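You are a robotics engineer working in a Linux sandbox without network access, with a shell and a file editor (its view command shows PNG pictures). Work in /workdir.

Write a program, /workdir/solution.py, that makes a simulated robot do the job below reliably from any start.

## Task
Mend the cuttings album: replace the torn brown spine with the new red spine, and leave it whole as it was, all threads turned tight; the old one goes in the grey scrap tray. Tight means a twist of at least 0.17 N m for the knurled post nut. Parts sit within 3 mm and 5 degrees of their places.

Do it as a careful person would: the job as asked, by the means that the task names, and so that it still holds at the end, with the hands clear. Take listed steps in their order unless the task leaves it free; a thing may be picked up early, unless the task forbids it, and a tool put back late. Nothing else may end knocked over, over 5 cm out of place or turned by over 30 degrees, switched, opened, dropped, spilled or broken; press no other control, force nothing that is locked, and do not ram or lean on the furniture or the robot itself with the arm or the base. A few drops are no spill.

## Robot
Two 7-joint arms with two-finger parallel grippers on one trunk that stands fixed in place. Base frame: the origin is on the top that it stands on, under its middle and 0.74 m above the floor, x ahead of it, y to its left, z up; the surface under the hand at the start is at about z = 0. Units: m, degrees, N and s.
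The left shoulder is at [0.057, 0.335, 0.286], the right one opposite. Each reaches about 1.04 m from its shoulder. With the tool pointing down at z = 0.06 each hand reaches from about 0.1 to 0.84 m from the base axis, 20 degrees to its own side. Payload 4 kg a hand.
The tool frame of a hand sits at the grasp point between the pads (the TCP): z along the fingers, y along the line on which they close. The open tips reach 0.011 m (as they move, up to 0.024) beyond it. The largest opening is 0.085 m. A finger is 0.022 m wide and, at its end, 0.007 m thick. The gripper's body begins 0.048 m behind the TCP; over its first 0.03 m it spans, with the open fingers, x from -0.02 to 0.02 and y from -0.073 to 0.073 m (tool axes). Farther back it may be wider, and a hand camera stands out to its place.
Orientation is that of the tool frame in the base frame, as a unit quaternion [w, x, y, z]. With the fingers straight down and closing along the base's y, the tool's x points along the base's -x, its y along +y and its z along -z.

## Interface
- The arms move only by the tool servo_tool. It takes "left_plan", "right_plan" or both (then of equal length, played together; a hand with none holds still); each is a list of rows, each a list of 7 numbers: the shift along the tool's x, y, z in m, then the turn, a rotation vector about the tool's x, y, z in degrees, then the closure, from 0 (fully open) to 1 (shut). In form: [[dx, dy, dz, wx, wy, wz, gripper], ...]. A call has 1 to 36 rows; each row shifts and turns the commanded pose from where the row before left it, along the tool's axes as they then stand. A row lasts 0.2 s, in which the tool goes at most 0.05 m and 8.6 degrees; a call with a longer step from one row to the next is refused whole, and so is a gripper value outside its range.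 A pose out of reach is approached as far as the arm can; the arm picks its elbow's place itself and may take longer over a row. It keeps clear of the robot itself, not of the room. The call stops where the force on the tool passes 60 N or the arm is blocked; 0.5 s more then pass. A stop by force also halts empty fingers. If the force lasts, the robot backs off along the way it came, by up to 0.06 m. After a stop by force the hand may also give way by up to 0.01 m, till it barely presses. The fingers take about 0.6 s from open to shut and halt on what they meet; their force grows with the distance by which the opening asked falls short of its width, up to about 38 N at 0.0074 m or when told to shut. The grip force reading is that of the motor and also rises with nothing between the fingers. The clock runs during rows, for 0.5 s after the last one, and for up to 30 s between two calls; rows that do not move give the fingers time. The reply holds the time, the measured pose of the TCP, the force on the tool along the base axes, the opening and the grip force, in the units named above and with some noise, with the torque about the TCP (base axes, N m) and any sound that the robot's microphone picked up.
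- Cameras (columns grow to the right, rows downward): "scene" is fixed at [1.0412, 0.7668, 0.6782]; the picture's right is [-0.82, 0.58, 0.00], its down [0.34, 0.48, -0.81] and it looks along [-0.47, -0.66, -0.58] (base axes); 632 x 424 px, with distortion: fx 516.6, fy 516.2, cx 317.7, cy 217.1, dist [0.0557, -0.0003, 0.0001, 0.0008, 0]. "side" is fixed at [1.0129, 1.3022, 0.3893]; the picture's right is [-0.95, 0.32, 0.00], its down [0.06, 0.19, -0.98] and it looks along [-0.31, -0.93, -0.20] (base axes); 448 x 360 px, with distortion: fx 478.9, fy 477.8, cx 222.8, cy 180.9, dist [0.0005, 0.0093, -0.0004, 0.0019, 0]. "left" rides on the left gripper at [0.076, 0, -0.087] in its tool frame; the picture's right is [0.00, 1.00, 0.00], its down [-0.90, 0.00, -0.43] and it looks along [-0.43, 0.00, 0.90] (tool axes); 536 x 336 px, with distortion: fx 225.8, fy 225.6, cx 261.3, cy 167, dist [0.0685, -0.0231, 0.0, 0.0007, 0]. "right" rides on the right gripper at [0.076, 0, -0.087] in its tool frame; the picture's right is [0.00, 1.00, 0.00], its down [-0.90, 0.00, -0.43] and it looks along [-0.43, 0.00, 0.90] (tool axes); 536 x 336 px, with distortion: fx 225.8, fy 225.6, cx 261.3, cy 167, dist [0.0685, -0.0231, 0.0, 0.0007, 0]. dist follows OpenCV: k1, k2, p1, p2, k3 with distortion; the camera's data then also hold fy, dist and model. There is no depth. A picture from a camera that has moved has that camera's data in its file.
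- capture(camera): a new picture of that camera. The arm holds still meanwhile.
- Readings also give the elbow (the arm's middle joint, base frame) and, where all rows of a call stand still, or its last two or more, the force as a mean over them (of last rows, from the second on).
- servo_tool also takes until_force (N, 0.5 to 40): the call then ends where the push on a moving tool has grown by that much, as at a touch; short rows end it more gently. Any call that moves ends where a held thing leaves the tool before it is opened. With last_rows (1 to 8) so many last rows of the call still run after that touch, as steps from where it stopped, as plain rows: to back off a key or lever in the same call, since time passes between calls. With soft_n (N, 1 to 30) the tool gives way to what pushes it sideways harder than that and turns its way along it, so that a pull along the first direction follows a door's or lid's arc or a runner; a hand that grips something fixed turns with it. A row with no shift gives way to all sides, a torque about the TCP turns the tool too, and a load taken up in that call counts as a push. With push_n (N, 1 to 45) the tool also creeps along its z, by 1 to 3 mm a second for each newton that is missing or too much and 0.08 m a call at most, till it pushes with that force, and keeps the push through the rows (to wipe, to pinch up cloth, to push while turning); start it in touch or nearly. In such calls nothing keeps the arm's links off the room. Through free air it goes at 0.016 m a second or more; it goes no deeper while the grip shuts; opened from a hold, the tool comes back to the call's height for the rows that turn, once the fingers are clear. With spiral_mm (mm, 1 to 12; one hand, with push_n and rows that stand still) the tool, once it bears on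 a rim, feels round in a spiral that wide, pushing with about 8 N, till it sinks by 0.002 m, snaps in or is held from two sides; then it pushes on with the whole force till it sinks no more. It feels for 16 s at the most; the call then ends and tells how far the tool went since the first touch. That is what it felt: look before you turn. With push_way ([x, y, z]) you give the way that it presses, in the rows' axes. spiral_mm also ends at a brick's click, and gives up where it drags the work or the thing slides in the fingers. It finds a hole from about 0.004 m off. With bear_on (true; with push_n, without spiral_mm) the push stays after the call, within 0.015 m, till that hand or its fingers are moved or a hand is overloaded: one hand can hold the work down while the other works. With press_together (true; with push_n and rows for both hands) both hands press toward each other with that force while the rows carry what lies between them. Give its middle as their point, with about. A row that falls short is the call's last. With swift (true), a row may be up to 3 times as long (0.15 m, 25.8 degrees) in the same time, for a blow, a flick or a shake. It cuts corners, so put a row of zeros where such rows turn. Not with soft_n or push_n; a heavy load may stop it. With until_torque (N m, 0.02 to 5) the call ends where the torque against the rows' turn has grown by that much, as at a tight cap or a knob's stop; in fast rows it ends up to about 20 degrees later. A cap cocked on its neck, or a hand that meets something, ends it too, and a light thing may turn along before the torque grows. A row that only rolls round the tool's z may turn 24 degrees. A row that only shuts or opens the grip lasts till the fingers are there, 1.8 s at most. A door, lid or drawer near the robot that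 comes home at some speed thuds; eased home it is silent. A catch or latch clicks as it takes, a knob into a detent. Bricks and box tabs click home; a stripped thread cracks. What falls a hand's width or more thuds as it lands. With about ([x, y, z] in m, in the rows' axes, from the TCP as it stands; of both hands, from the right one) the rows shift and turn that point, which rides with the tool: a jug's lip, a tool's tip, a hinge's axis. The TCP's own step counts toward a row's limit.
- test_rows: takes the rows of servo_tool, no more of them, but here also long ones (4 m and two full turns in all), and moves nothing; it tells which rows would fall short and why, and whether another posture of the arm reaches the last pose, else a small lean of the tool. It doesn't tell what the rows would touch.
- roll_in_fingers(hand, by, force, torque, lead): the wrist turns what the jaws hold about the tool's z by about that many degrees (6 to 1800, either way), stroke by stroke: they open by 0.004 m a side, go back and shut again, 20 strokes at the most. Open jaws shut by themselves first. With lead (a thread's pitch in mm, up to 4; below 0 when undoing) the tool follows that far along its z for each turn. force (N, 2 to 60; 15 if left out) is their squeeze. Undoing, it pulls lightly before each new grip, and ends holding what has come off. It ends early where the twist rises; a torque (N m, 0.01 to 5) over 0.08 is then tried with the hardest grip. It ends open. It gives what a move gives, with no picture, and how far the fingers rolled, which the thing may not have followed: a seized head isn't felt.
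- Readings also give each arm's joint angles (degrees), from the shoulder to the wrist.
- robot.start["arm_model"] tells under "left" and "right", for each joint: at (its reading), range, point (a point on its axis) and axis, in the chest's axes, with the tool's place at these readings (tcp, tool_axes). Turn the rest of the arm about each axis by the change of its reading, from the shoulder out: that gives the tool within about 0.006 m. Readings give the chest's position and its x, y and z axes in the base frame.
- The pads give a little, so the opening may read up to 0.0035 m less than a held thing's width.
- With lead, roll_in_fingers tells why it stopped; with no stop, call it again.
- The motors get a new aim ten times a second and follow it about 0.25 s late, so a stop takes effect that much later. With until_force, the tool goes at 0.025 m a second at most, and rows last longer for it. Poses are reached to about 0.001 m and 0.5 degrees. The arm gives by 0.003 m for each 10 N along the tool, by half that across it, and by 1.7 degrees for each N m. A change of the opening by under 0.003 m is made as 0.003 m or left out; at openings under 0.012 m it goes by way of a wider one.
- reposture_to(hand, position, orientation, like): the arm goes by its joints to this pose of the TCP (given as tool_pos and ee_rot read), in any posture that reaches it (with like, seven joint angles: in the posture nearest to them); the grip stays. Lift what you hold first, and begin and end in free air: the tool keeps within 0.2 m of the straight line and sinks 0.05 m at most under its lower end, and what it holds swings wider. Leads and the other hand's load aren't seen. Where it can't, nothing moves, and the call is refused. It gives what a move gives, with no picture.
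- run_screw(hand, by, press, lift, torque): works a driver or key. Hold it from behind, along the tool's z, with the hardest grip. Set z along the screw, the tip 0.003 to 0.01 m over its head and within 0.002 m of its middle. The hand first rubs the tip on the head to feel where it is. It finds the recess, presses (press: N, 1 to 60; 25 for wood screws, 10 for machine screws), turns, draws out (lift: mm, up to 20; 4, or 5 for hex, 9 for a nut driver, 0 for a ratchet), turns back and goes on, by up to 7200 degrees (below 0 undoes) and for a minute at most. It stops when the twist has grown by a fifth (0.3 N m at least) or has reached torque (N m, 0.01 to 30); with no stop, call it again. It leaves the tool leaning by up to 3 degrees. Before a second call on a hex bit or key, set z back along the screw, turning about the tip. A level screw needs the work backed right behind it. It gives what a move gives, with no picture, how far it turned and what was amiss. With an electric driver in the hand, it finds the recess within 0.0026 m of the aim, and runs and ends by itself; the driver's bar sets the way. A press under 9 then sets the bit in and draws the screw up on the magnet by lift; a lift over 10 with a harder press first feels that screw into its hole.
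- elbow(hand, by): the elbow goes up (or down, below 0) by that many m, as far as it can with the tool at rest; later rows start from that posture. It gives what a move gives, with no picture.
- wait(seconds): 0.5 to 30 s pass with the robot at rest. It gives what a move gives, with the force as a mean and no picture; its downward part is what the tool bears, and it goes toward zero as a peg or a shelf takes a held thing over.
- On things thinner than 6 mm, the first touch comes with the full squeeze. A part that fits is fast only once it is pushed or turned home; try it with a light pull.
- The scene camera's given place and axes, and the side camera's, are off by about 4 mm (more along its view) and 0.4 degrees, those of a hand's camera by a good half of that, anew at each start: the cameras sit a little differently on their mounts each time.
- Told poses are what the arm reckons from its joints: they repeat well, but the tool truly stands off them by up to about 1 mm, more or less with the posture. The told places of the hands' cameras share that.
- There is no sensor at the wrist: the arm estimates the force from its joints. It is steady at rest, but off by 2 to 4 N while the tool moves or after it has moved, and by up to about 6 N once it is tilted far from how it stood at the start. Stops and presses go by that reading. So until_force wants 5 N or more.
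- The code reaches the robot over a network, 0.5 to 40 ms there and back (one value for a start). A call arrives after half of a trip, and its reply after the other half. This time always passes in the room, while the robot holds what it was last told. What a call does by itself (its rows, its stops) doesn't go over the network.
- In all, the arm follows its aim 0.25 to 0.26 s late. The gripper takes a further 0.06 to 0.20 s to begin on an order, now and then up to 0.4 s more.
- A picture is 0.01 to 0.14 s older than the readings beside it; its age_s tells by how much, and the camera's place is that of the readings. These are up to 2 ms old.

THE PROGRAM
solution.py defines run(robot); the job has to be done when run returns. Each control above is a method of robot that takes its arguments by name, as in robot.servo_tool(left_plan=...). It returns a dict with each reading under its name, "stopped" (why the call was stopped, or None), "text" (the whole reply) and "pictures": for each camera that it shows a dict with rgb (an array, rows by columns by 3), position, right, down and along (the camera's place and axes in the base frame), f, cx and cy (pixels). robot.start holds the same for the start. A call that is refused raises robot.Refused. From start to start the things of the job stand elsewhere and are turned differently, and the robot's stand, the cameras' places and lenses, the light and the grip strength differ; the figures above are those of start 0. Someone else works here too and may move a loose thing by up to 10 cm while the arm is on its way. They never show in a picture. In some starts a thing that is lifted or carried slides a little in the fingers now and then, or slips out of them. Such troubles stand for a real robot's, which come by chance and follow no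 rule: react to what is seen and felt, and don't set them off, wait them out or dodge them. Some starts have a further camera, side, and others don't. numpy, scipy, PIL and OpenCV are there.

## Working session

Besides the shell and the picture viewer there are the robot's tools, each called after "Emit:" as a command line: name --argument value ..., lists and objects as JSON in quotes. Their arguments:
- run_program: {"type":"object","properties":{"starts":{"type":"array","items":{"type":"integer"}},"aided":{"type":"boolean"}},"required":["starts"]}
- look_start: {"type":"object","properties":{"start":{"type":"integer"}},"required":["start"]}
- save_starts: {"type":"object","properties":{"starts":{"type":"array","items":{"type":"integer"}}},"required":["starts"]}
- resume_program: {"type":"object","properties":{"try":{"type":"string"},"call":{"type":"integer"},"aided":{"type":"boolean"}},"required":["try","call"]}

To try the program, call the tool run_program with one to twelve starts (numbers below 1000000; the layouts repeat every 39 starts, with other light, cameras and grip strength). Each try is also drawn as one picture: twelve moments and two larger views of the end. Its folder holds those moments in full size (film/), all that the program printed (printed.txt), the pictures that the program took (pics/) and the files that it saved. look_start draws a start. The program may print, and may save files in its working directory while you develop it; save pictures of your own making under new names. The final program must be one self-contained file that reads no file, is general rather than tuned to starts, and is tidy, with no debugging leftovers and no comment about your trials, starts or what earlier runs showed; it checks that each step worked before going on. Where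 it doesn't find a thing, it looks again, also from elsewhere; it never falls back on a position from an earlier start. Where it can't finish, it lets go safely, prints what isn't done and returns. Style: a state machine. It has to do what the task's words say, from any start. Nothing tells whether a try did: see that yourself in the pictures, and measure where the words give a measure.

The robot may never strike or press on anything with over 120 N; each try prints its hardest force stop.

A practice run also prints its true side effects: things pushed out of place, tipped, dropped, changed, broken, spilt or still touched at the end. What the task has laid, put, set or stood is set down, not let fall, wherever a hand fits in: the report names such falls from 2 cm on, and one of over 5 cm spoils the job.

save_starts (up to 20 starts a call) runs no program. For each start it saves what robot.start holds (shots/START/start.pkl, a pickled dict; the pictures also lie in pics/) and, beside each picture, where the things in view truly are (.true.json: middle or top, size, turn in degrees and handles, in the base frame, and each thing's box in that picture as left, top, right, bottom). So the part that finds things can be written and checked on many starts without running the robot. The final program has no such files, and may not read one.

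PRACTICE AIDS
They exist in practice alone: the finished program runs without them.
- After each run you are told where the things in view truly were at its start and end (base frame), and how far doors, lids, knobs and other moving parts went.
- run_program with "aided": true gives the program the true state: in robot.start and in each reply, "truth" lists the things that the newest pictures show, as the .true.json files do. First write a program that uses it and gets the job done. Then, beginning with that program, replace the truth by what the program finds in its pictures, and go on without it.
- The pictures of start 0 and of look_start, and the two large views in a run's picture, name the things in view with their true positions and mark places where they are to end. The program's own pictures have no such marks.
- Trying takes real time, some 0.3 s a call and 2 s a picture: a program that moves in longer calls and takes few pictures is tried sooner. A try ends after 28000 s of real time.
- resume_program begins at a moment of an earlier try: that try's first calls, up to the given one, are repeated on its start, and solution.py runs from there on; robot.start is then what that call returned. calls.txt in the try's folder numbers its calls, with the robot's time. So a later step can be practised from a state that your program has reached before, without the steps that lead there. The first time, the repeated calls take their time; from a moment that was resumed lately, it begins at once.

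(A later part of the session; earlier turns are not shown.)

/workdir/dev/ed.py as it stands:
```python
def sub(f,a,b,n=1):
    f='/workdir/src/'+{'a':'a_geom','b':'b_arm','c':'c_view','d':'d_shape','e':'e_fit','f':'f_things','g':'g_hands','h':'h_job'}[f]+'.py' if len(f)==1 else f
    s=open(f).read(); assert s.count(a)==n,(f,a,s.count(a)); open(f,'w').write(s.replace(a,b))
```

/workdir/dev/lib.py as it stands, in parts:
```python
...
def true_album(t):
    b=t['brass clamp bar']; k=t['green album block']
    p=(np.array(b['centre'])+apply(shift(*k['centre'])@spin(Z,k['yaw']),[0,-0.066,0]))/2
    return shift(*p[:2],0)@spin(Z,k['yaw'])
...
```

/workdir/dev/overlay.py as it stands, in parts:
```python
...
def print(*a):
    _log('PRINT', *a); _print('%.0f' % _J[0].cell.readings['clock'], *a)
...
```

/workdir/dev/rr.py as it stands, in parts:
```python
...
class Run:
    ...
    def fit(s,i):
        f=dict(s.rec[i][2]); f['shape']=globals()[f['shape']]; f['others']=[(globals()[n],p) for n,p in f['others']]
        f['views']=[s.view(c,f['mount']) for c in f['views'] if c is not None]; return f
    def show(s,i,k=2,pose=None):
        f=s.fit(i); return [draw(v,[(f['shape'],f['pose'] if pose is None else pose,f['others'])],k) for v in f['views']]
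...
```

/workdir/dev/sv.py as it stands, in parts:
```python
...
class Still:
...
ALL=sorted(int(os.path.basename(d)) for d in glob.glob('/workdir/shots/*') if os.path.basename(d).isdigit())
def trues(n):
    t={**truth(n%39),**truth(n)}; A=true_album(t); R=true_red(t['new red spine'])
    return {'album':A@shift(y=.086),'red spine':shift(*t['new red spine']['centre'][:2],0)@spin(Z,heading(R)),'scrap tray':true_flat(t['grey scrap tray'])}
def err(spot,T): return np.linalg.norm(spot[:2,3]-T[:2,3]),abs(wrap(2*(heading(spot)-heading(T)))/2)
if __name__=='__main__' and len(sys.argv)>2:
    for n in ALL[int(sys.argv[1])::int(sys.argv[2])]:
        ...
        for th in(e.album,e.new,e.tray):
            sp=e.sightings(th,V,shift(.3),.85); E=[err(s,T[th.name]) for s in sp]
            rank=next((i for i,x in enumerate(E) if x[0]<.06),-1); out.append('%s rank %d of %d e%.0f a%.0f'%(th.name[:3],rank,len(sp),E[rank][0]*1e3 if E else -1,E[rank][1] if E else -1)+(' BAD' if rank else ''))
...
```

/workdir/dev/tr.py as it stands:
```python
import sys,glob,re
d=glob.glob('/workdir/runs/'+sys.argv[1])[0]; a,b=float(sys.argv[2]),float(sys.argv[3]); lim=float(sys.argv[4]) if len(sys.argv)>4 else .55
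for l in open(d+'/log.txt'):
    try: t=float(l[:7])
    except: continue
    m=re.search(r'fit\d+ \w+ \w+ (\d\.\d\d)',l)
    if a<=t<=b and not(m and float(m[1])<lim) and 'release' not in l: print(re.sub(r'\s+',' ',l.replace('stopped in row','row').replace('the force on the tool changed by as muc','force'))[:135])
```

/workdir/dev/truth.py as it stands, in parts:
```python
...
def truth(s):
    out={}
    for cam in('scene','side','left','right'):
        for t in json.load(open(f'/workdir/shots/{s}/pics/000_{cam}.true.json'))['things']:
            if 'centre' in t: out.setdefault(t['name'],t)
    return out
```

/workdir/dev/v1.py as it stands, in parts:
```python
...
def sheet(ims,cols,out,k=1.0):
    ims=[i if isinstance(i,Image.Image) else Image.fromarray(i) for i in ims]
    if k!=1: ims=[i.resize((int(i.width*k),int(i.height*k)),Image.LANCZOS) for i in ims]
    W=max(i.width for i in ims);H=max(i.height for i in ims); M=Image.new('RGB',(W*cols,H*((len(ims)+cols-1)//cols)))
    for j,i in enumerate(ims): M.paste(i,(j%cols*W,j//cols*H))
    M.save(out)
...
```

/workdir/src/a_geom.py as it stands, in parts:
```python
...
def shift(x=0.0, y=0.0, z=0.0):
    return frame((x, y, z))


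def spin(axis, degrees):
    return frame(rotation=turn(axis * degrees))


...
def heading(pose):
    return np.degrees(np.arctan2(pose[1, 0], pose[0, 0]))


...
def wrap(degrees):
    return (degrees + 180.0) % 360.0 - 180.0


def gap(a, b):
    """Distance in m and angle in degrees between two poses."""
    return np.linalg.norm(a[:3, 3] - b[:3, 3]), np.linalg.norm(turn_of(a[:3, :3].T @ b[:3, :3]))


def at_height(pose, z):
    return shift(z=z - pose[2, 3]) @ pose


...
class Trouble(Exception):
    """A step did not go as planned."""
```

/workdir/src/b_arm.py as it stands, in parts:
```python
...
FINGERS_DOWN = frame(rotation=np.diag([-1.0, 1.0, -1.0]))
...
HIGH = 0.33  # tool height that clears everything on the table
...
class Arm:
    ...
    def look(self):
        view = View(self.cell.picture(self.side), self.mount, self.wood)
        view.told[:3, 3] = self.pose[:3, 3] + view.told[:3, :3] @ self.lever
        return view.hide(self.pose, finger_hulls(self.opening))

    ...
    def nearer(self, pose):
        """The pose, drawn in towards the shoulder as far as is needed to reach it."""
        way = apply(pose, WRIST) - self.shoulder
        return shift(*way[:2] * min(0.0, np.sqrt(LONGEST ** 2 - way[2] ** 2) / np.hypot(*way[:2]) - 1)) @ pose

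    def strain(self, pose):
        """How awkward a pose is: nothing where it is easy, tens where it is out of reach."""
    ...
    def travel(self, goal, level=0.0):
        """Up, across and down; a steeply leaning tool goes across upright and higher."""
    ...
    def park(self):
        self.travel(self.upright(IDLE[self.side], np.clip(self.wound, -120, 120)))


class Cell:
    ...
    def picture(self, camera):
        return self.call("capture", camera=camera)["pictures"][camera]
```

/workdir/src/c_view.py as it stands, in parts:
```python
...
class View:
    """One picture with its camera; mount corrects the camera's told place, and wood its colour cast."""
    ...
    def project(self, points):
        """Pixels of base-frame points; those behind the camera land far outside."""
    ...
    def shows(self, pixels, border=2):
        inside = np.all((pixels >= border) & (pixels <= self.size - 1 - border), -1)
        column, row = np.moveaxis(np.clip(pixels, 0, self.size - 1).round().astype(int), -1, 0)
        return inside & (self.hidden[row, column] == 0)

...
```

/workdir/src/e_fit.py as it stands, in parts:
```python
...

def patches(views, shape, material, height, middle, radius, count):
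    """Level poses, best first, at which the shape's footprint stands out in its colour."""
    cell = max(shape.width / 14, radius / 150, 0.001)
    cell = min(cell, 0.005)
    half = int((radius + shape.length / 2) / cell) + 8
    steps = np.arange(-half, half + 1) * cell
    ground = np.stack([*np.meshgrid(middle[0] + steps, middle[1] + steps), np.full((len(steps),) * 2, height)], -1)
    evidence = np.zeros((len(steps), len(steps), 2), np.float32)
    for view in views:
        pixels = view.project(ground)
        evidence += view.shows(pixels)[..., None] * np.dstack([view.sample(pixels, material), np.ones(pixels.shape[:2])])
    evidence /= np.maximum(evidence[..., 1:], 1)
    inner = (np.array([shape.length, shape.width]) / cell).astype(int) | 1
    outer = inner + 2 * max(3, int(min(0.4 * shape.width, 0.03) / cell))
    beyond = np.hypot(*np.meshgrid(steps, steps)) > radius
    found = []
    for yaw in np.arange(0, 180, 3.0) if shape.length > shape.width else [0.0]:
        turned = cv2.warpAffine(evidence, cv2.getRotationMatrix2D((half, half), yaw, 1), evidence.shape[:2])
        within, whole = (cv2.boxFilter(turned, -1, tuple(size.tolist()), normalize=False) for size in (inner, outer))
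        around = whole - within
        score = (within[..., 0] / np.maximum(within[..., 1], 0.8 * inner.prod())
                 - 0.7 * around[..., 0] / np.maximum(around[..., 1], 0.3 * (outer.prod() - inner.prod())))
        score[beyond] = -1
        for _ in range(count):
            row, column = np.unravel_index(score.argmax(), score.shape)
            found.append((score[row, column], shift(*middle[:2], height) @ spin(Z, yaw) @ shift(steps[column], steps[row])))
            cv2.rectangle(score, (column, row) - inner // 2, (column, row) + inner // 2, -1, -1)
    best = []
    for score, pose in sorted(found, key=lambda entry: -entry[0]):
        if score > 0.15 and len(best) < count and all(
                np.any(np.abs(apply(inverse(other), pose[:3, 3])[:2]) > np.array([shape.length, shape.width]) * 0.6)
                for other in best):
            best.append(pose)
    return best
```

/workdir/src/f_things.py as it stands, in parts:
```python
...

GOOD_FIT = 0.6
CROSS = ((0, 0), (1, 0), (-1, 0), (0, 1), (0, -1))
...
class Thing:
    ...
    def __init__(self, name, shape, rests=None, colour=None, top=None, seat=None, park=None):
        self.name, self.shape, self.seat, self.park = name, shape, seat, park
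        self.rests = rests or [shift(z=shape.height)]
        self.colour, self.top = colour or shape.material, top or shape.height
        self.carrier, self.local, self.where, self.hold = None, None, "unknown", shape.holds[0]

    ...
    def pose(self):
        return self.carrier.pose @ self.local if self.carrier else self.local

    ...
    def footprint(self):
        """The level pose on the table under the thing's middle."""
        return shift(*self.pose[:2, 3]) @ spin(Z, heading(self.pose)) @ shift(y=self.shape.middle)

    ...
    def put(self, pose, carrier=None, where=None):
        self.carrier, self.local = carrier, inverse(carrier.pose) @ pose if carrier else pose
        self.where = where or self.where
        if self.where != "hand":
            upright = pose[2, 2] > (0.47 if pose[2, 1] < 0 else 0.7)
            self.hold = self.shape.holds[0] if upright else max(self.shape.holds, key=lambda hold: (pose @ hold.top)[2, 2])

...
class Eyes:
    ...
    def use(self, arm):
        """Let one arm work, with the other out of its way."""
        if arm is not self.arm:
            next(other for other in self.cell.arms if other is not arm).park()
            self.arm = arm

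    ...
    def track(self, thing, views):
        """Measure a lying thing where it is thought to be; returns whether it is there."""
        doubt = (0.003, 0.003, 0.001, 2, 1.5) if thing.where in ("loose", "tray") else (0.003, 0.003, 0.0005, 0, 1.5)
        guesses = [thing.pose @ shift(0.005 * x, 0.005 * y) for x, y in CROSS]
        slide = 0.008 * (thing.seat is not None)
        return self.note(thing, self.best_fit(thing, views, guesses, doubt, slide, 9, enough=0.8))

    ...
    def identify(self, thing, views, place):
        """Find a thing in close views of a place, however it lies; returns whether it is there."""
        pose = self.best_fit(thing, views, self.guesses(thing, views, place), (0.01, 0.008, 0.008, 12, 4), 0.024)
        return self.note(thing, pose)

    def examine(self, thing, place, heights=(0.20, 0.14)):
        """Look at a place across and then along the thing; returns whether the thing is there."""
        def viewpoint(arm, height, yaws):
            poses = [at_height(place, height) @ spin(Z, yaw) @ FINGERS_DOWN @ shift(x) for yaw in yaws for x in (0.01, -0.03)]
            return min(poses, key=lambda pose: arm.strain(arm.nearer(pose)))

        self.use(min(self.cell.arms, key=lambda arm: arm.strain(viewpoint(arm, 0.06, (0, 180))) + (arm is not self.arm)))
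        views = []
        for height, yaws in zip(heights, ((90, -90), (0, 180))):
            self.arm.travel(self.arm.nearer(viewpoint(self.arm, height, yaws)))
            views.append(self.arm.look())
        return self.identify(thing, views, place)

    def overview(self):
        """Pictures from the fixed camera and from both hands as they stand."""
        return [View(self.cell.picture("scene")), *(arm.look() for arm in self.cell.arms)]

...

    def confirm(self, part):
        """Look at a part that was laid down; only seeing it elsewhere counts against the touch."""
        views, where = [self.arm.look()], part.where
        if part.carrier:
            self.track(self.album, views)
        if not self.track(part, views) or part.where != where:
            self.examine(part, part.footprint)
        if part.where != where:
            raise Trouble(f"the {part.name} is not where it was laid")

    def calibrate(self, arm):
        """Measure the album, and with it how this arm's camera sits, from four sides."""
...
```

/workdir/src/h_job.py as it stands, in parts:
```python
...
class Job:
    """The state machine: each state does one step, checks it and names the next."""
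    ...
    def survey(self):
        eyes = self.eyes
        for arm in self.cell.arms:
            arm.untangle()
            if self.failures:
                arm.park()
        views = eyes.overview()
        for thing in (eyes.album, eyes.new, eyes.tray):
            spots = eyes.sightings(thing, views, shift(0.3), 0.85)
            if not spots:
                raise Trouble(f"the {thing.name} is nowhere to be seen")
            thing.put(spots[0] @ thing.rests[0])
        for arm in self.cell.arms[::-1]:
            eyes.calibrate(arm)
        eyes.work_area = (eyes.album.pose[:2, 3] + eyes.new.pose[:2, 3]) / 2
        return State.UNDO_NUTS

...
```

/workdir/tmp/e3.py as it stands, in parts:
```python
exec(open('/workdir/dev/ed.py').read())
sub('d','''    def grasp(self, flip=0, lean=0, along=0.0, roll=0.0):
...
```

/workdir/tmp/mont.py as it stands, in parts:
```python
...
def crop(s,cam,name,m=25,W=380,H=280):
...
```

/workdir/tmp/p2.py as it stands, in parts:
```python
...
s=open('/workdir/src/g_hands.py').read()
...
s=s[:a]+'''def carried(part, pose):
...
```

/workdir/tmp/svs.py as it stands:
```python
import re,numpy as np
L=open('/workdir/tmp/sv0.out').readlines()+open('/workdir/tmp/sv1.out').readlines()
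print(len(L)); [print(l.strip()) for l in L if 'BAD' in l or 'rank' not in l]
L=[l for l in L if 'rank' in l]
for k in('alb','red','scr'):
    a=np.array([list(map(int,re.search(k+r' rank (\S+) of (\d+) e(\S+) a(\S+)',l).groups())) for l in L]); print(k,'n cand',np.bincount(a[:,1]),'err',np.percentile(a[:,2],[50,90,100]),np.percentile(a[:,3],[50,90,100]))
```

```bash
cd /workdir && python3 - <<'E'
exec(open('dev/ed.py').read())
sub('e','''    evidence /= np.maximum(evidence[..., 1:], 1)
''','''    evidence /= np.maximum(evidence[..., 1:], 1)
''')
E
cat > tmp/b1.py <<'E'
exec(open('/workdir/dev/sv.py').read().split("if __name__")[0])
src=open('/workdir/src/e_fit.py').read(); src=src[src.index('def patches'):].replace('best.append(pose)','best.append(pose); SC.append(score)')
src=src.replace('    evidence /= np.maximum(evidence[..., 1:], 1)\n','    evidence /= np.maximum(evidence[..., 1:], [float(sys.argv[2]), 1])\n'); SC=[]; exec(src)
R={}
for n in ALL[int(sys.argv[1])::2]:
    job=Job(Still(n)); e=job.eyes; V=e.overview(); T=trues(n)
    for th in(e.album,e.new,e.tray):
        SC.clear(); sp=patches(V,th.shape,th.colour,th.top,[.3,0],.85,5)
        R[n,th.name]=[(sc,1,err(s,T[th.name])[0],np.linalg.norm(s[:2,3]-T['album'][:2,3]),*s[:2,3],sum(v.shows(v.project(s[:3,3])) for v in V)) for s,sc in zip(sp,SC)]
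pickle.dump(R,open(f'/workdir/tmp/b1_{sys.argv[1]}.pkl','wb'))
E
cat > tmp/b2.py <<'E'
import pickle,numpy as np
np.set_printoptions(precision=2,suppress=True,linewidth=170)
R={**pickle.load(open('/workdir/tmp/b1_0.pkl','rb')),**pickle.load(open('/workdir/tmp/b1_1.pkl','rb'))}
for name in('album','red spine','scrap tray'):
    M=[]
    for (n,k),v in R.items():
        if k!=name: continue
        t=max([c for c in v if c[2]<.06] or [(0,)*7]); f=max([c for c in v if c[2]>=.12] or [(0,)*7]); M.append((t[0]-f[0],n,t[0],t[2],t[6],f[0],f[3],f[4],f[5],f[6]))
    M=np.array(sorted(M)); print(name,'true',np.percentile(M[:,2],[0,5,50]),'false',np.percentile(M[:,5],[50,95,100]),'err',M[:,3].max()); print(M[:4])
E
python3 tmp/b1.py 0 2 & python3 tmp/b1.py 1 2; wait; python3 tmp/b2.py
```

```text
album true [0.54 0.64 0.7 ] false [0.25 0.33 0.35] err 0.012662931466816714
[[   0.19 1078.      0.54    0.01    3.      0.35    0.24    0.35   -0.12    2.  ]
 [   0.24 1039.      0.59    0.      3.      0.35    0.26    0.27   -0.14    2.  ]
 [   0.27 1000.      0.62    0.      2.      0.35    0.26    0.33   -0.14    2.  ]
 [   0.29   22.      0.64    0.      2.      0.35    0.64    0.84    0.48    2.  ]]
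red spine true [0.   0.3  0.59] false [0.17 0.21 0.23] err 0.02863552676463153
[[   0.   1036.      0.      0.      0.      0.      0.      0.      0.      0.  ]
 [   0.   1075.      0.      0.      0.      0.      0.      0.      0.      0.  ]
 [   0.   1114.      0.      0.      0.      0.      0.      0.      0.      0.  ]
 [   0.18 1009.      0.34    0.01    3.      0.17    1.1    -0.52   -0.21    1.  ]]
scrap tray true [0.59 0.71 0.86] false [0.3  0.36 0.39] err 0.017878655390508206
[[   0.23  135.      0.59    0.01    2.      0.35    0.66    0.49   -0.76    2.  ]
 [   0.28   22.      0.61    0.      3.      0.33    0.92    0.85   -0.65    1.  ]
 [   0.32 1038.      0.66    0.01    3.      0.33    0.72    0.48   -0.61    1.  ]
 [   0.33 1076.      0.72    0.02    2.      0.38    0.73    0.44   -0.81    1.  ]]
```

```bash
cd /workdir && python3 - <<'E'
exec(open('dev/ed.py').read())
sub('e','''def patches(views, shape, material, height, middle, radius, count):
    """Level poses, best first, at which the shape's footprint stands out in its colour."""
    cell = max(shape.width / 14, radius / 150, 0.001)
    cell = min(cell, 0.005)
''','''def patches(views, shape, material, height, middle, radius, count, quorum=1):
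    """Level poses, best first, at which the shape's footprint stands out in its colour.

    A place counts in full only if quorum views show it.
    """
    cell = np.clip(max(shape.width / 14, radius / 150), 0.001, 0.005)
''')
sub('e','''    evidence /= np.maximum(evidence[..., 1:], 1)
''','''    evidence /= np.maximum(evidence[..., 1:], (quorum, 1))
''')
sub('e','if score > 0.15 and len(best)','if score > 0.15 / quorum and len(best)')
sub('f','self.carrier, self.local, self.where, self.hold = None, None, "unknown", shape.holds[0]','self.carrier, self.local, self.where, self.hold = None, np.eye(4), "unknown", shape.holds[0]')
s=open('src/f_things.py').read(); a=s.index('    def examine('); b=s.index('    def confirm(')
s=s[:a]+'''    def look_over(self, place, heights=(0.20, 0.14)):
        """Pictures of a place from the arm that reaches it best, across it and then along it."""
        def viewpoint(arm, height, yaws):
            poses = [at_height(place, height) @ spin(Z, yaw) @ FINGERS_DOWN @ shift(x) for yaw in yaws for x in (0.01, -0.03)]
            return min(poses, key=lambda pose: arm.strain(arm.nearer(pose)))

        self.use(min(self.cell.arms, key=lambda arm: arm.strain(viewpoint(arm, 0.06, (0, 180))) + (arm is not self.arm)))
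        views = []
        for height, yaws in zip(heights, ((90, -90), (0, 180))):
            self.arm.travel(self.arm.nearer(viewpoint(self.arm, height, yaws)))
            views.append(self.arm.look())
        return views

    def examine(self, thing, place):
        """Take a close look at a place; returns whether the thing is there."""
        return self.identify(thing, self.look_over(place), place)

    def overview(self):
        """Pictures from the fixed camera and from both hands as they stand."""
        return [View(self.cell.picture("scene")), *(arm.look() for arm in self.cell.arms)]

    def sightings(self, thing, views, middle, radius):
        """Places round a point that show the thing's colour and size and are safe to go to, likeliest first."""
        stands = [np.zeros(2), *(arm.shoulder[:2] for arm in self.cell.arms)]
        spots = patches(views, thing.shape, thing.colour, thing.top, middle, radius, 6, quorum=2)
        return [at_height(spot, 0) @ spin(Z, 180 * round(wrap(heading(thing.pose) - heading(spot)) / 180)) for spot in spots
                if 0.1 < np.linalg.norm(spot[:2, 3] - stands, axis=1).min() < 0.8]

    def sight(self, thing, views, middle, radius):
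        """Place a thing roughly, at its likeliest sighting."""
        spots = self.sightings(thing, views, middle, radius)
        if not spots:
            raise Trouble(f"the {thing.name} is nowhere to be seen")
        thing.put(spots[0] @ thing.rests[0])

    def find(self, thing):
        """Look for a thing where it was last seen, then all over the work area from higher up."""
        place = thing.footprint
        for _ in range(3):
            if not self.examine(thing, place):
                break
            if gap(place, thing.footprint)[0] < 0.05:
                return
            place = thing.footprint
        views = self.look_over(place, (HIGH, HIGH))
        self.arm.park()
        spots = self.sightings(thing, views + self.overview(), self.work_area, 0.58)
        for spot in sorted(spots, key=lambda spot: gap(spot, place)[0]):
            if self.identify(thing, self.look_over(spot, (HIGH, HIGH)), spot) and self.examine(thing, thing.footprint):
                return
        thing.where = "lost"
        raise Trouble(f"the {thing.name} is nowhere to be seen")

    def follow(self, thing, view):
        """Keep up with the album or the tray without moving a full hand; returns whether it was measured closely."""
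        if self.track(thing, [view]) or self.identify(thing, [view], thing.footprint):
            return True
        self.sight(thing, self.overview(), thing.footprint[:2, 3], 0.15)
        return False

'''+s[b:]
open('src/f_things.py','w').write(s)
sub('h','''        views = eyes.overview()
        for thing in (eyes.album, eyes.new, eyes.tray):
            spots = eyes.sightings(thing, views, shift(0.3), 0.85)
            if not spots:
                raise Trouble(f"the {thing.name} is nowhere to be seen")
            thing.put(spots[0] @ thing.rests[0])
        for arm in self.cell.arms[::-1]:
            eyes.calibrate(arm)
        eyes.work_area = (eyes.album.pose[:2, 3] + eyes.new.pose[:2, 3]) / 2
''','''        views = eyes.overview()
        eyes.sight(eyes.album, views, (0.4, 0), 0.65)
        for arm in self.cell.arms[::-1]:
            eyes.calibrate(arm)
        views += eyes.look_over(eyes.album.footprint, (HIGH, HIGH))
        eyes.sight(eyes.new, views, eyes.album.pose[:2, 3], 0.55)
        eyes.work_area = (eyes.album.pose[:2, 3] + eyes.new.pose[:2, 3]) / 2
        eyes.sight(eyes.tray, views, eyes.work_area, 0.62)
''')
sub('/workdir/dev/sv.py',"sp=e.sightings(th,V,shift(.3),.85);","c={'album':((.4,0),.65),'red spine':(T['album'][:2,3],.55),'scrap tray':((T['album'][:2,3]+T['red spine'][:2,3])/2,.62)}[th.name]; sp=e.sightings(th,V,*c);")
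E
grep -n "examine(" src/*.py; (python3 dev/sv.py 0 2 > tmp/sv0.out 2>&1 &  python3 dev/sv.py 1 2 > tmp/sv1.out 2>&1; wait); python3 tmp/svs.py; python3 - <<'E'
exec(open('/workdir/dev/sv.py').read().split("if __name__")[0])
d=[]
for n in range(39):
    T=trues(n); A=true_album(truth(n))[:2,3]; w=(A+T['red spine'][:2,3])/2; d.append((np.linalg.norm(T['red spine'][:2,3]-A),np.linalg.norm(T['scrap tray'][:2,3]-w),np.linalg.norm(T['album'][:2,3]-[.4,0])))
print(np.max(d,0),np.min(d,0))
E
```

```text
src/f_things.py:192:    def examine(self, thing, place):
src/f_things.py:218:            if not self.examine(thing, place):
src/f_things.py:227:            if self.identify(thing, self.look_over(spot, (HIGH, HIGH)), spot) and self.examine(thing, thing.footprint):
src/f_things.py:245:            self.examine(part, part.footprint)
159
1036 22 alb rank 0 of 4 e11 a2 | red rank 3 of 6 e36 a19 BAD | scr rank 0 of 5 e7 a1
1075 22 alb rank 0 of 5 e5 a1 | red rank 2 of 5 e29 a10 BAD | scr rank 0 of 6 e3 a1
alb n cand [  0   0   0   1   3  40 115] err [ 3.  6. 12.] [1. 2. 3.]
red n cand [  0   0   0   0   0   4 155] err [ 8. 21. 36.] [ 1.  3. 19.]
scr n cand [ 0  0  0  2 15 52 90] err [ 4.  8. 18.] [1. 2. 5.]
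[0.4219 0.5498 0.2231] [0.2828 0.4483 0.017 ]
```

```bash
cd /workdir && sed -i 's/self.work_area, 0.58)/self.work_area, WORK_RADIUS)/; s/^GOOD_FIT = 0.6$/GOOD_FIT = 0.6\nWORK_RADIUS = 0.62/' src/f_things.py && sed -i 's/eyes.work_area, 0.62)/eyes.work_area, WORK_RADIUS)/' src/h_job.py && python3 - <<'E'
exec(open('/workdir/dev/v1.py').read())
sheet([Image.open(f'/workdir/shots/1036/pics/000_{c}.png') for c in('scene','left','right','side')],2,'/workdir/tmp/o.png')
E
python3 dev/tr.py 021_start132 1255 1520 0.55 | cut -c1-130 | head -80
```

```text
1256.1 #793 PRINT Trouble while putting the clamp bar back: the clamp bar slipped out of the fingers. 
1256.1 #793 RECOVER 
1269.8 #805 fit644 album loose 0.99 d 0.7 0.6 -0.9 y0.3 p0.0 r0.0 
1269.8 #805 identify album True loose 506.5 8.9 0.0 y90.7 p0.0 r0.0 cpu58 
1280.7 #815 fit651 bar lost 0.99 d 0.6 -0.7 0.1 y-0.3 p-0.3 r6.0 
1280.7 #815 identify clamp bar True park 376.2 7.9 40.1 y90.4 p-0.3 r6.0 cpu58 
1280.7 #815 FIT_BAR 
1280.7 #815 plan clamp bar right (180, 0, 0) 
1282.7 #818 fit654 album loose 0.95 d 0.6 0.6 -0.8 y-0.1 p0.0 r0.0 
1282.7 #818 fit655 bar park 1.00 d -0.4 -0.2 -0.0 y0.2 p0.0 r-0.0 
1289.6 #824 around clamp bar 0.5 -0.3 0.3 y0.2 p-0.2 r0.1 
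1295.8 #828 fit658 bar hand 1.00 d -0.7 0.5 0.5 y-0.0 p-1.0 r-0.2 
1295.8 #828 held clamp bar True 0.7 -0.5 -17.1 y180.0 p-1.0 r-0.2 w18.4 
1300.7 #835 fit661 bar hand 0.98 d 0.2 0.1 -2.4 y0.0 p2.1 r-0.2 
1300.7 #835 held clamp bar True 0.4 -0.6 -19.5 y180.0 p1.0 r-0.4 w18.4 
1300.7 #835 fit662 album loose 1.00 d -0.9 -0.6 -0.7 y0.1 p0.0 r0.0 
1305.2 #842 fit665 bar hand 0.99 d -0.0 -0.1 -1.1 y0.1 p0.5 r-0.4 
1305.2 #842 held clamp bar True 0.5 -0.5 -20.6 y-179.9 p1.5 r-0.8 w18.4 
1305.2 #842 fit666 album loose 1.00 d 0.6 0.5 -0.7 y0.0 p0.0 r0.0 
1310.8 #847 lowered True -0.5 0.4 -2.3 y0.1 p0.5 r0.4 
1313.0 #850 fit669 album loose 0.98 d -0.0 -0.6 -0.8 y-0.1 p0.0 r0.0 
1313.0 #850 fit670 bar seat 0.98 d 0.0 0.2 -0.2 y0.2 p0.0 r0.0 
1313.0 #850 DO_UP_NUTS 
1313.0 #850 plan post nut right (165, 0, 0) 
1315.2 #853 fit673 album loose 0.95 d 0.2 0.1 -0.1 y-0.0 p0.0 r0.0 
1315.2 #853 fit674 nut park 0.90 d 0.1 0.7 0.0 y0.0 p0.0 r0.0 
1321.9 #859 around post nut 0.7 -0.1 0.1 y0.0 p-0.1 r0.1 
1327.2 #863 fit677 nut hand 1.00 d -0.3 0.3 0.2 y0.0 p0.0 r0.0 
1327.2 #863 held post nut True 0.4 -0.2 -15.1 y-165.0 p0.0 r0.0 w24.8 
1331.8 #870 fit680 nut hand 0.82 d -0.2 0.6 -0.5 y0.0 p0.0 r0.0 
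1331.8 #870 fit681 nut hand 0.80 d -1.7 0.9 2.1 y0.0 p0.0 r0.0 
1331.8 #870 fit682 nut hand 0.80 d 1.8 -0.0 -2.4 y0.0 p0.0 r0.0 
1331.8 #870 held post nut True 0.7 -0.7 -15.6 y-165.0 p0.0 r0.0 w24.8 
1331.8 #870 fit683 album loose 0.98 d -1.0 -0.3 -0.1 y-0.1 p0.0 r0.0 
1335.5 #876 fit686 nut hand 0.80 d -0.3 0.0 -0.5 y0.0 p0.0 r0.0 
1335.5 #876 fit687 nut hand 0.80 d -1.8 0.4 2.2 y0.0 p0.0 r0.0 
1335.5 #876 fit688 nut hand 0.79 d 1.5 -0.5 -2.5 y0.0 p0.0 r0.0 
1335.5 #876 held post nut True 2.5 -0.5 -18.4 y-165.0 p0.0 r0.0 w24.8 
1335.5 #876 fit689 album loose 0.93 d 0.7 -0.2 -0.2 y-0.0 p0.0 r0.0 
1339.8 #883 fit692 nut hand 0.79 d 0.2 -0.0 0.3 y0.0 p0.0 r0.0 
1339.8 #883 fit693 nut hand 0.80 d -1.2 0.4 3.0 y0.0 p0.0 r0.0 
1339.8 #883 fit694 nut hand 0.79 d 1.9 -0.4 -2.1 y0.0 p0.0 r0.0 
1339.8 #883 held post nut True 3.8 -0.6 -20.4 y-165.0 p0.0 r0.0 w24.8 
1339.8 #883 fit695 album loose 0.93 d 0.1 0.3 -0.2 y-0.0 p0.0 r0.0 
1344.2 #888 lowered True 0.5 -0.2 -3.7 y-0.3 p-0.2 r-0.0 
1365.4 #889 roll_ r 300.0 z86.7 w37.6 F [-1.0, -0.4, 0.6] J3,7 13 -80 
1370.2 #894 roll_ r 0.0 the grip shut on nothing z83.9 w0.0 F [0.3, -1.0, 0.5] J3,7 14 -80 
1370.2 #894 PRINT Trouble while turning the post nuts tight: there is no nut between the fingers. 
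1370.2 #894 RECOVER 
1380.8 #905 fit700 album loose 0.99 d 0.0 0.6 -0.9 y0.3 p0.0 r0.0 
1380.8 #905 identify album True loose 506.1 9.0 0.0 y90.8 p0.0 r0.0 cpu60 
1391.3 #915 fit709 nut lost 1.00 d -2.2 -0.5 -5.6 y0.2 p6.6 r5.2 
1391.3 #915 identify post nut True loose 550.2 81.8 4.4 y91.0 p6.6 r5.2 cpu60 
1391.3 #915 DO_UP_NUTS 
1391.3 #915 plan post nut left (90, 0, 0) 
1407.8 #925 fit712 nut loose 0.78 d 0.7 3.1 0.2 y0.0 p-0.1 r-0.3 
1407.8 #925 fit713 nut loose 0.78 d -4.2 3.2 0.2 y0.0 p-0.1 r-0.2 
1407.8 #925 fit715 nut loose 0.77 d 0.7 -1.6 -0.0 y0.0 p-0.1 r-0.2 
1414.8 #931 servo l row 11 (left hand): force z26.5 w36.7 F [1.9, 0.6, 0.0] J3,7 -0 -16 
1417.2 #933 servo l row 4 (left hand): forceh z26.7 w30.0 F [1.2, -0.4, 1.6] J3,7 0 -16 
1418.7 #934 plan post nut left (105, 0, -0.004) 
1419.8 #936 fit719 nut loose 0.81 d -0.6 0.2 0.1 y-0.0 p0.0 r-0.3 
1426.4 #942 servo l row 11 (left hand): force z26.2 w36.7 F [1.6, -0.9, 1.9] J3,7 4 -28 
1429.5 #944 servo l row 4 (left hand): forceh z26.3 w30.0 F [1.3, 0.0, 0.0] J3,7 4 -29 
1431.0 #945 plan post nut left (75, 0, -0.004) 
1432.7 #947 fit722 nut loose 0.79 d 0.7 -0.5 0.1 y0.0 p-0.2 r-0.2 
1432.7 #947 fit723 nut loose 0.80 d -4.1 -0.6 -0.0 y0.0 p-0.1 r-0.3 
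1440.4 #953 servo l row 12 (left hand): force z26.5 w37.2 F [0.7, -0.2, -0.4] J3,7 -4 -4 
1442.8 #955 servo l row 4 (left hand): forceh z26.7 w30.0 F [2.4, -0.8, -3.0] J3,7 -4 -4 
1444.4 #956 plan post nut right (150, 0, 0) 
1456.8 #963 fit726 nut loose 1.00 d -3.0 -1.0 0.3 y-0.0 p-0.1 r0.1 
1458.7 #965 PRINT Trouble while turning the post nuts tight: the right arm did not get through: it fell short. 
1458.7 #965 RECOVER 
1462.5 #967 PRINT Trouble while clearing the hand after trouble: the right arm did not get through: it fell short. 
1462.5 #967 RECOVER 
1472.9 #977 fit731 album loose 0.97 d -1.1 -0.6 0.4 y-0.4 p0.0 r0.0 
1472.9 #977 identify album True loose 506.8 8.0 0.0 y90.4 p0.0 r0.0 cpu61 
1472.9 #977 DO_UP_NUTS 
1472.9 #977 plan post nut left (150, 0, 0) 
1484.3 #984 fit734 nut loose 0.96 d -0.1 0.7 0.1 y-0.0 p-0.1 r0.1 
```

View /workdir/tmp/o.png

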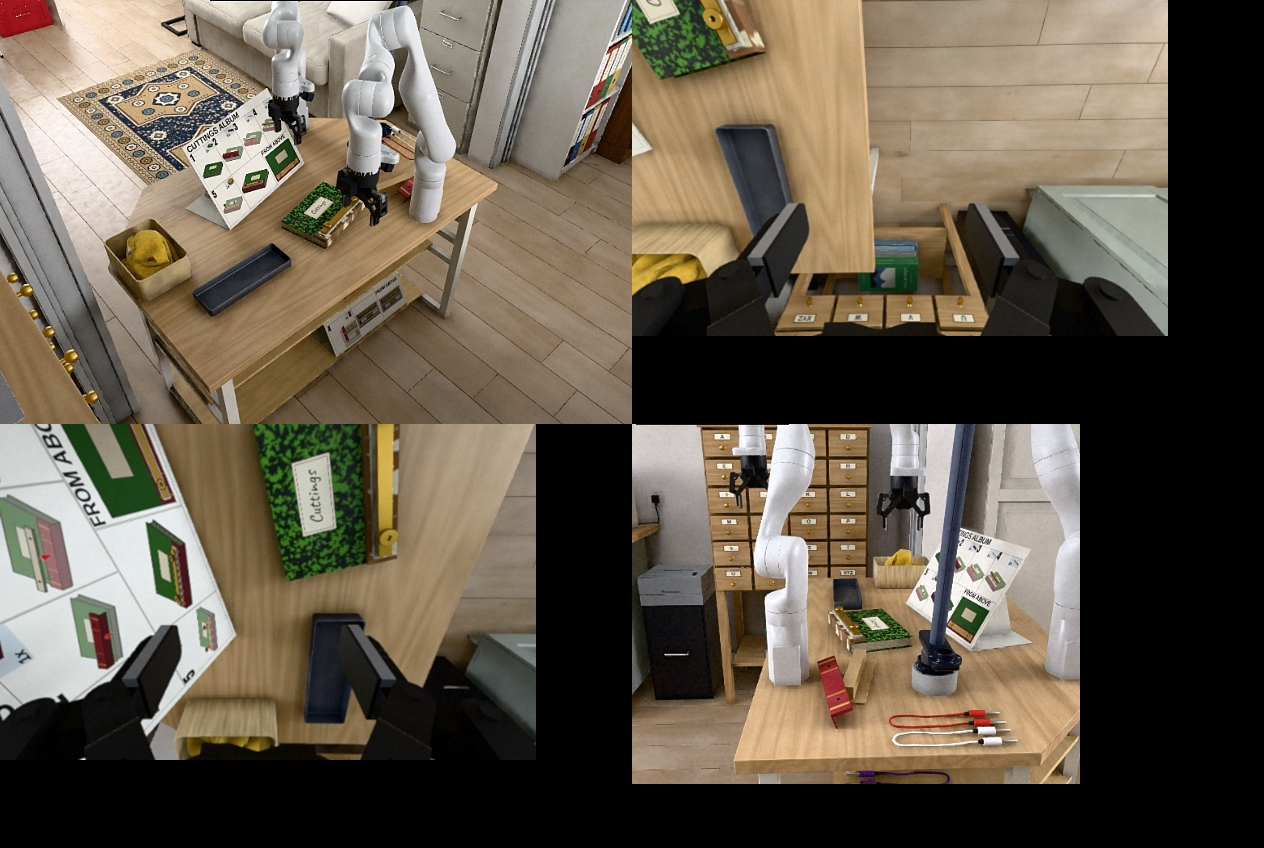

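```bash
cd /workdir && sed -n '/^95[7-9] /,/^96[7] /p;/^98[3-9] /,/^99[1-9] /p' runs/021_start132/moves.txt | cut -c1-200 | sed 's/\["[lr].*//' ; python3 - <<'E'
exec(open('/workdir/dev/rr.py').read())
r=Run('021_start132'); ims=r.show(709,3)
f=r.fit(709); out=[]
for im,v in zip(ims,f['views']):
    u=v.project(f['pose'][:3,3])*3; out.append(im.crop((u[0]-200,u[1]-150,u[0]+200,u[1]+150)))
for i in(677,680,688,694):
    f=r.fit(i); im=r.show(i,4)[0]; u=f['views'][0].project(f['pose'][:3,3])*4; out.append(im.crop((u[0]-200,u[1]-150,u[0]+200,u[1]+150)))
sheet(out,3,'/workdir/tmp/o.png')
print([t for k,c,T in r.rec if k=='truth' and c==883 for t in T if 'nut' in t['name']])
E
```

```text
957 1446.4 servo l n7 | 550.8 83.8 330.4 y165.4 p-2.7 r7.7 | e -1.4 -0.2 -0.4 y0.0 p0.2 r0.0 | J [20 35 -4 54 -6 93 -9] el [0.29 0.25 0.63] F [0.8, -1.0, -1.7] w30.0 
958 1448.5 servo l n4 | 494.0 207.6 329.6 y176.8 p-2.7 r7.8 | e 0.5 0.9 0.9 y0.2 p0.0 r-0.0 | J [ 9 20 -1 78 -8 84 -6] el [0.21 0.31 0.68] F [1.9, -1.6, -0.6] w30.0 
959 1451.0 servo l n10 | 360.2 500.4 330.1 y-142.8 p-0.2 r0.3 | e 0.4 -0.2 -0.1 y-0.2 p-0.2 r-0.3 | J [-14   5  18  97  -2  78  -5] el [0.1  0.35 0.7 ] F [0.7, -1.8, -0.3] w30.0 
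960 1453.2 servo r n8 | 449.4 -46.6 329.4 y-97.2 p-0.2 r0.1 | e 0.2 0.3 0.5 y0.2 p-0.2 r0.2 | J [ 25  25 -18  72   8  85  41] el [ 0.22 -0.26  0.67] F [-0.2, -0.5, 0.3] w10.0 
961 1454.7 servo r n4 | 512.1 53.6 331.0 y-118.9 p-7.8 r-0.6 | e -0.2 -0.9 -1.1 y-0.3 p-0.0 r0.0 | J [ 40  53 -10  20  10 115  19] el [ 0.32 -0.12  0.54] F [0.8, -0.9, 0.7] w10.0 
962 1456.8 servo r n8 | 549.8 85.7 70.5 y-119.3 p-7.5 r-0.4 | e 1.4 0.5 -1.0 y0.1 p0.3 r-0.1 | J [ 38  65 -10  42  11  81  15] el [ 0.36 -0.1   0.46] F [1.4, -0.6, 1.4] w10.0 
964 1457.7 servo r n1 | 549.7 85.4 69.8 y-119.3 p-7.5 r-0.4 | e -0.2 0.1 0.7 y0.0 p0.0 r0.0 | J [ 38  65 -10  42  11  81  15] el [ 0.36 -0.1   0.46] F [1.3, -0.3, 0.7] w36.7 
965 1458.7 servo r n2 | 551.4 84.5 61.4 y-118.9 p-7.1 r-1.4 | e 0.5 -0.4 -21.0 y-0.3 p0.6 r0.7 | J [ 38  66 -10  42  10  80  16] el [ 0.37 -0.1   0.46] F [-5.6, -2.1, 27.7] w37.9 
966 1460.8 servo r n1 | 551.5 84.0 61.8 y-118.8 p-7.1 r-1.7 | e -0.4 0.3 -0.4 y-0.1 p0.0 r0.3 | J [ 37  66 -10  42  10  80  16] el [ 0.37 -0.1   0.46] F [0.7, -1.2, 0.1] w40.0 
967 1462.5 servo r n6 | 549.1 82.9 100.1 y-118.8 p-7.9 r-0.9 | e 0.4 -1.0 20.0 y0.1 p-0.7 r-0.8 | J [ 38  64 -10  40  10  85  16] el [ 0.36 -0.1   0.47] F [-0.7, -0.8, 0.8] w40.0 
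983 1484.3 servo l n8 | 550.2 81.0 70.7 y-119.3 p-7.7 r-0.7 | e -0.4 0.7 -0.4 y0.1 p0.0 r0.0 | J [ 24  47   3  81 -12  54 -76] el [0.34 0.21 0.57] F [1.2, -1.0, -0.5] w30.0 
985 1485.2 servo l n1 | 550.1 81.5 70.8 y-119.3 p-7.8 r-0.7 | e 0.4 -0.3 -0.1 y-0.0 p-0.1 r0.1 | J [ 24  47   3  81 -12  54 -76] el [0.34 0.21 0.57] F [0.9, -1.1, -1.7] w36.7 
986 1486.1 servo l n2 | 552.1 81.0 61.2 y-119.3 p-7.8 r-1.2 | e -1.7 2.3 -20.4 y0.2 p-0.1 r0.5 | J [ 24  49   3  80 -12  54 -75] el [0.35 0.21 0.56] F [-6.0, 2.8, 32.6] w38.9 
987 1488.3 servo l n1 | 552.2 81.5 61.7 y-119.2 p-7.7 r-1.8 | e 0.4 -0.2 -0.6 y-0.1 p0.0 r0.5 | J [ 24  49   3  79 -12  55 -76] el [0.35 0.2  0.56] F [1.4, 0.3, -1.3] w40.0 
988 1490.0 servo l n6 | 548.4 82.3 99.2 y-118.9 p-7.7 r-0.4 | e 1.7 -3.1 20.9 y-0.3 p0.0 r-1.4 | J [ 24  44   4  80 -12  57 -76] el [0.33 0.21 0.59] F [0.6, 1.2, -2.0] w40.0 
989 1491.2 servo l n3 | 548.5 82.1 119.7 y-118.9 p-7.7 r-0.4 | e -0.1 0.2 0.3 y0.0 p0.0 r0.0 | J [ 25  43   4  79 -12  60 -77] el [0.32 0.22 0.59] F [0.4, -0.5, -3.4] w40.0 
990 1492.3 servo l n3 | 548.8 82.2 200.5 y-118.9 p-7.7 r-0.4 | e 0.2 0.2 -0.5 y0.0 p0.0 r0.0 | J [ 25  38   5  73 -11  71 -79] el [0.3  0.23 0.62] F [0.6, -1.4, -3.0] w40.0 
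991 1493.8 servo l n5 | 490.0 45.0 200.2 y-149.5 p-3.8 r-0.3 | e 0.3 -0.1 0.0 y0.2 p0.0 r0.1 | J [ 31  34  -1  79  -3  69 -61] el [0.27 0.21 0.63] F [2.1, -0.1, 0.3] w40.0 
[{'name': 'knurled post nut', 'centre': [0.41, -0.077, 0.037], 'size': [0.025, 0.025, 0.01], 'yaw': -46.0, 'tilt': 180, 'foot_top_z': [0.032, 0.042]}, {'name': 'knurled post nut', 'centre': [0.507, 0.087, 0.073], 'size': [0.025, 0.025, 0.01], 'yaw': 112.0, 'tilt': 1, 'foot_top_z': [0.068, 0.078]}]
```

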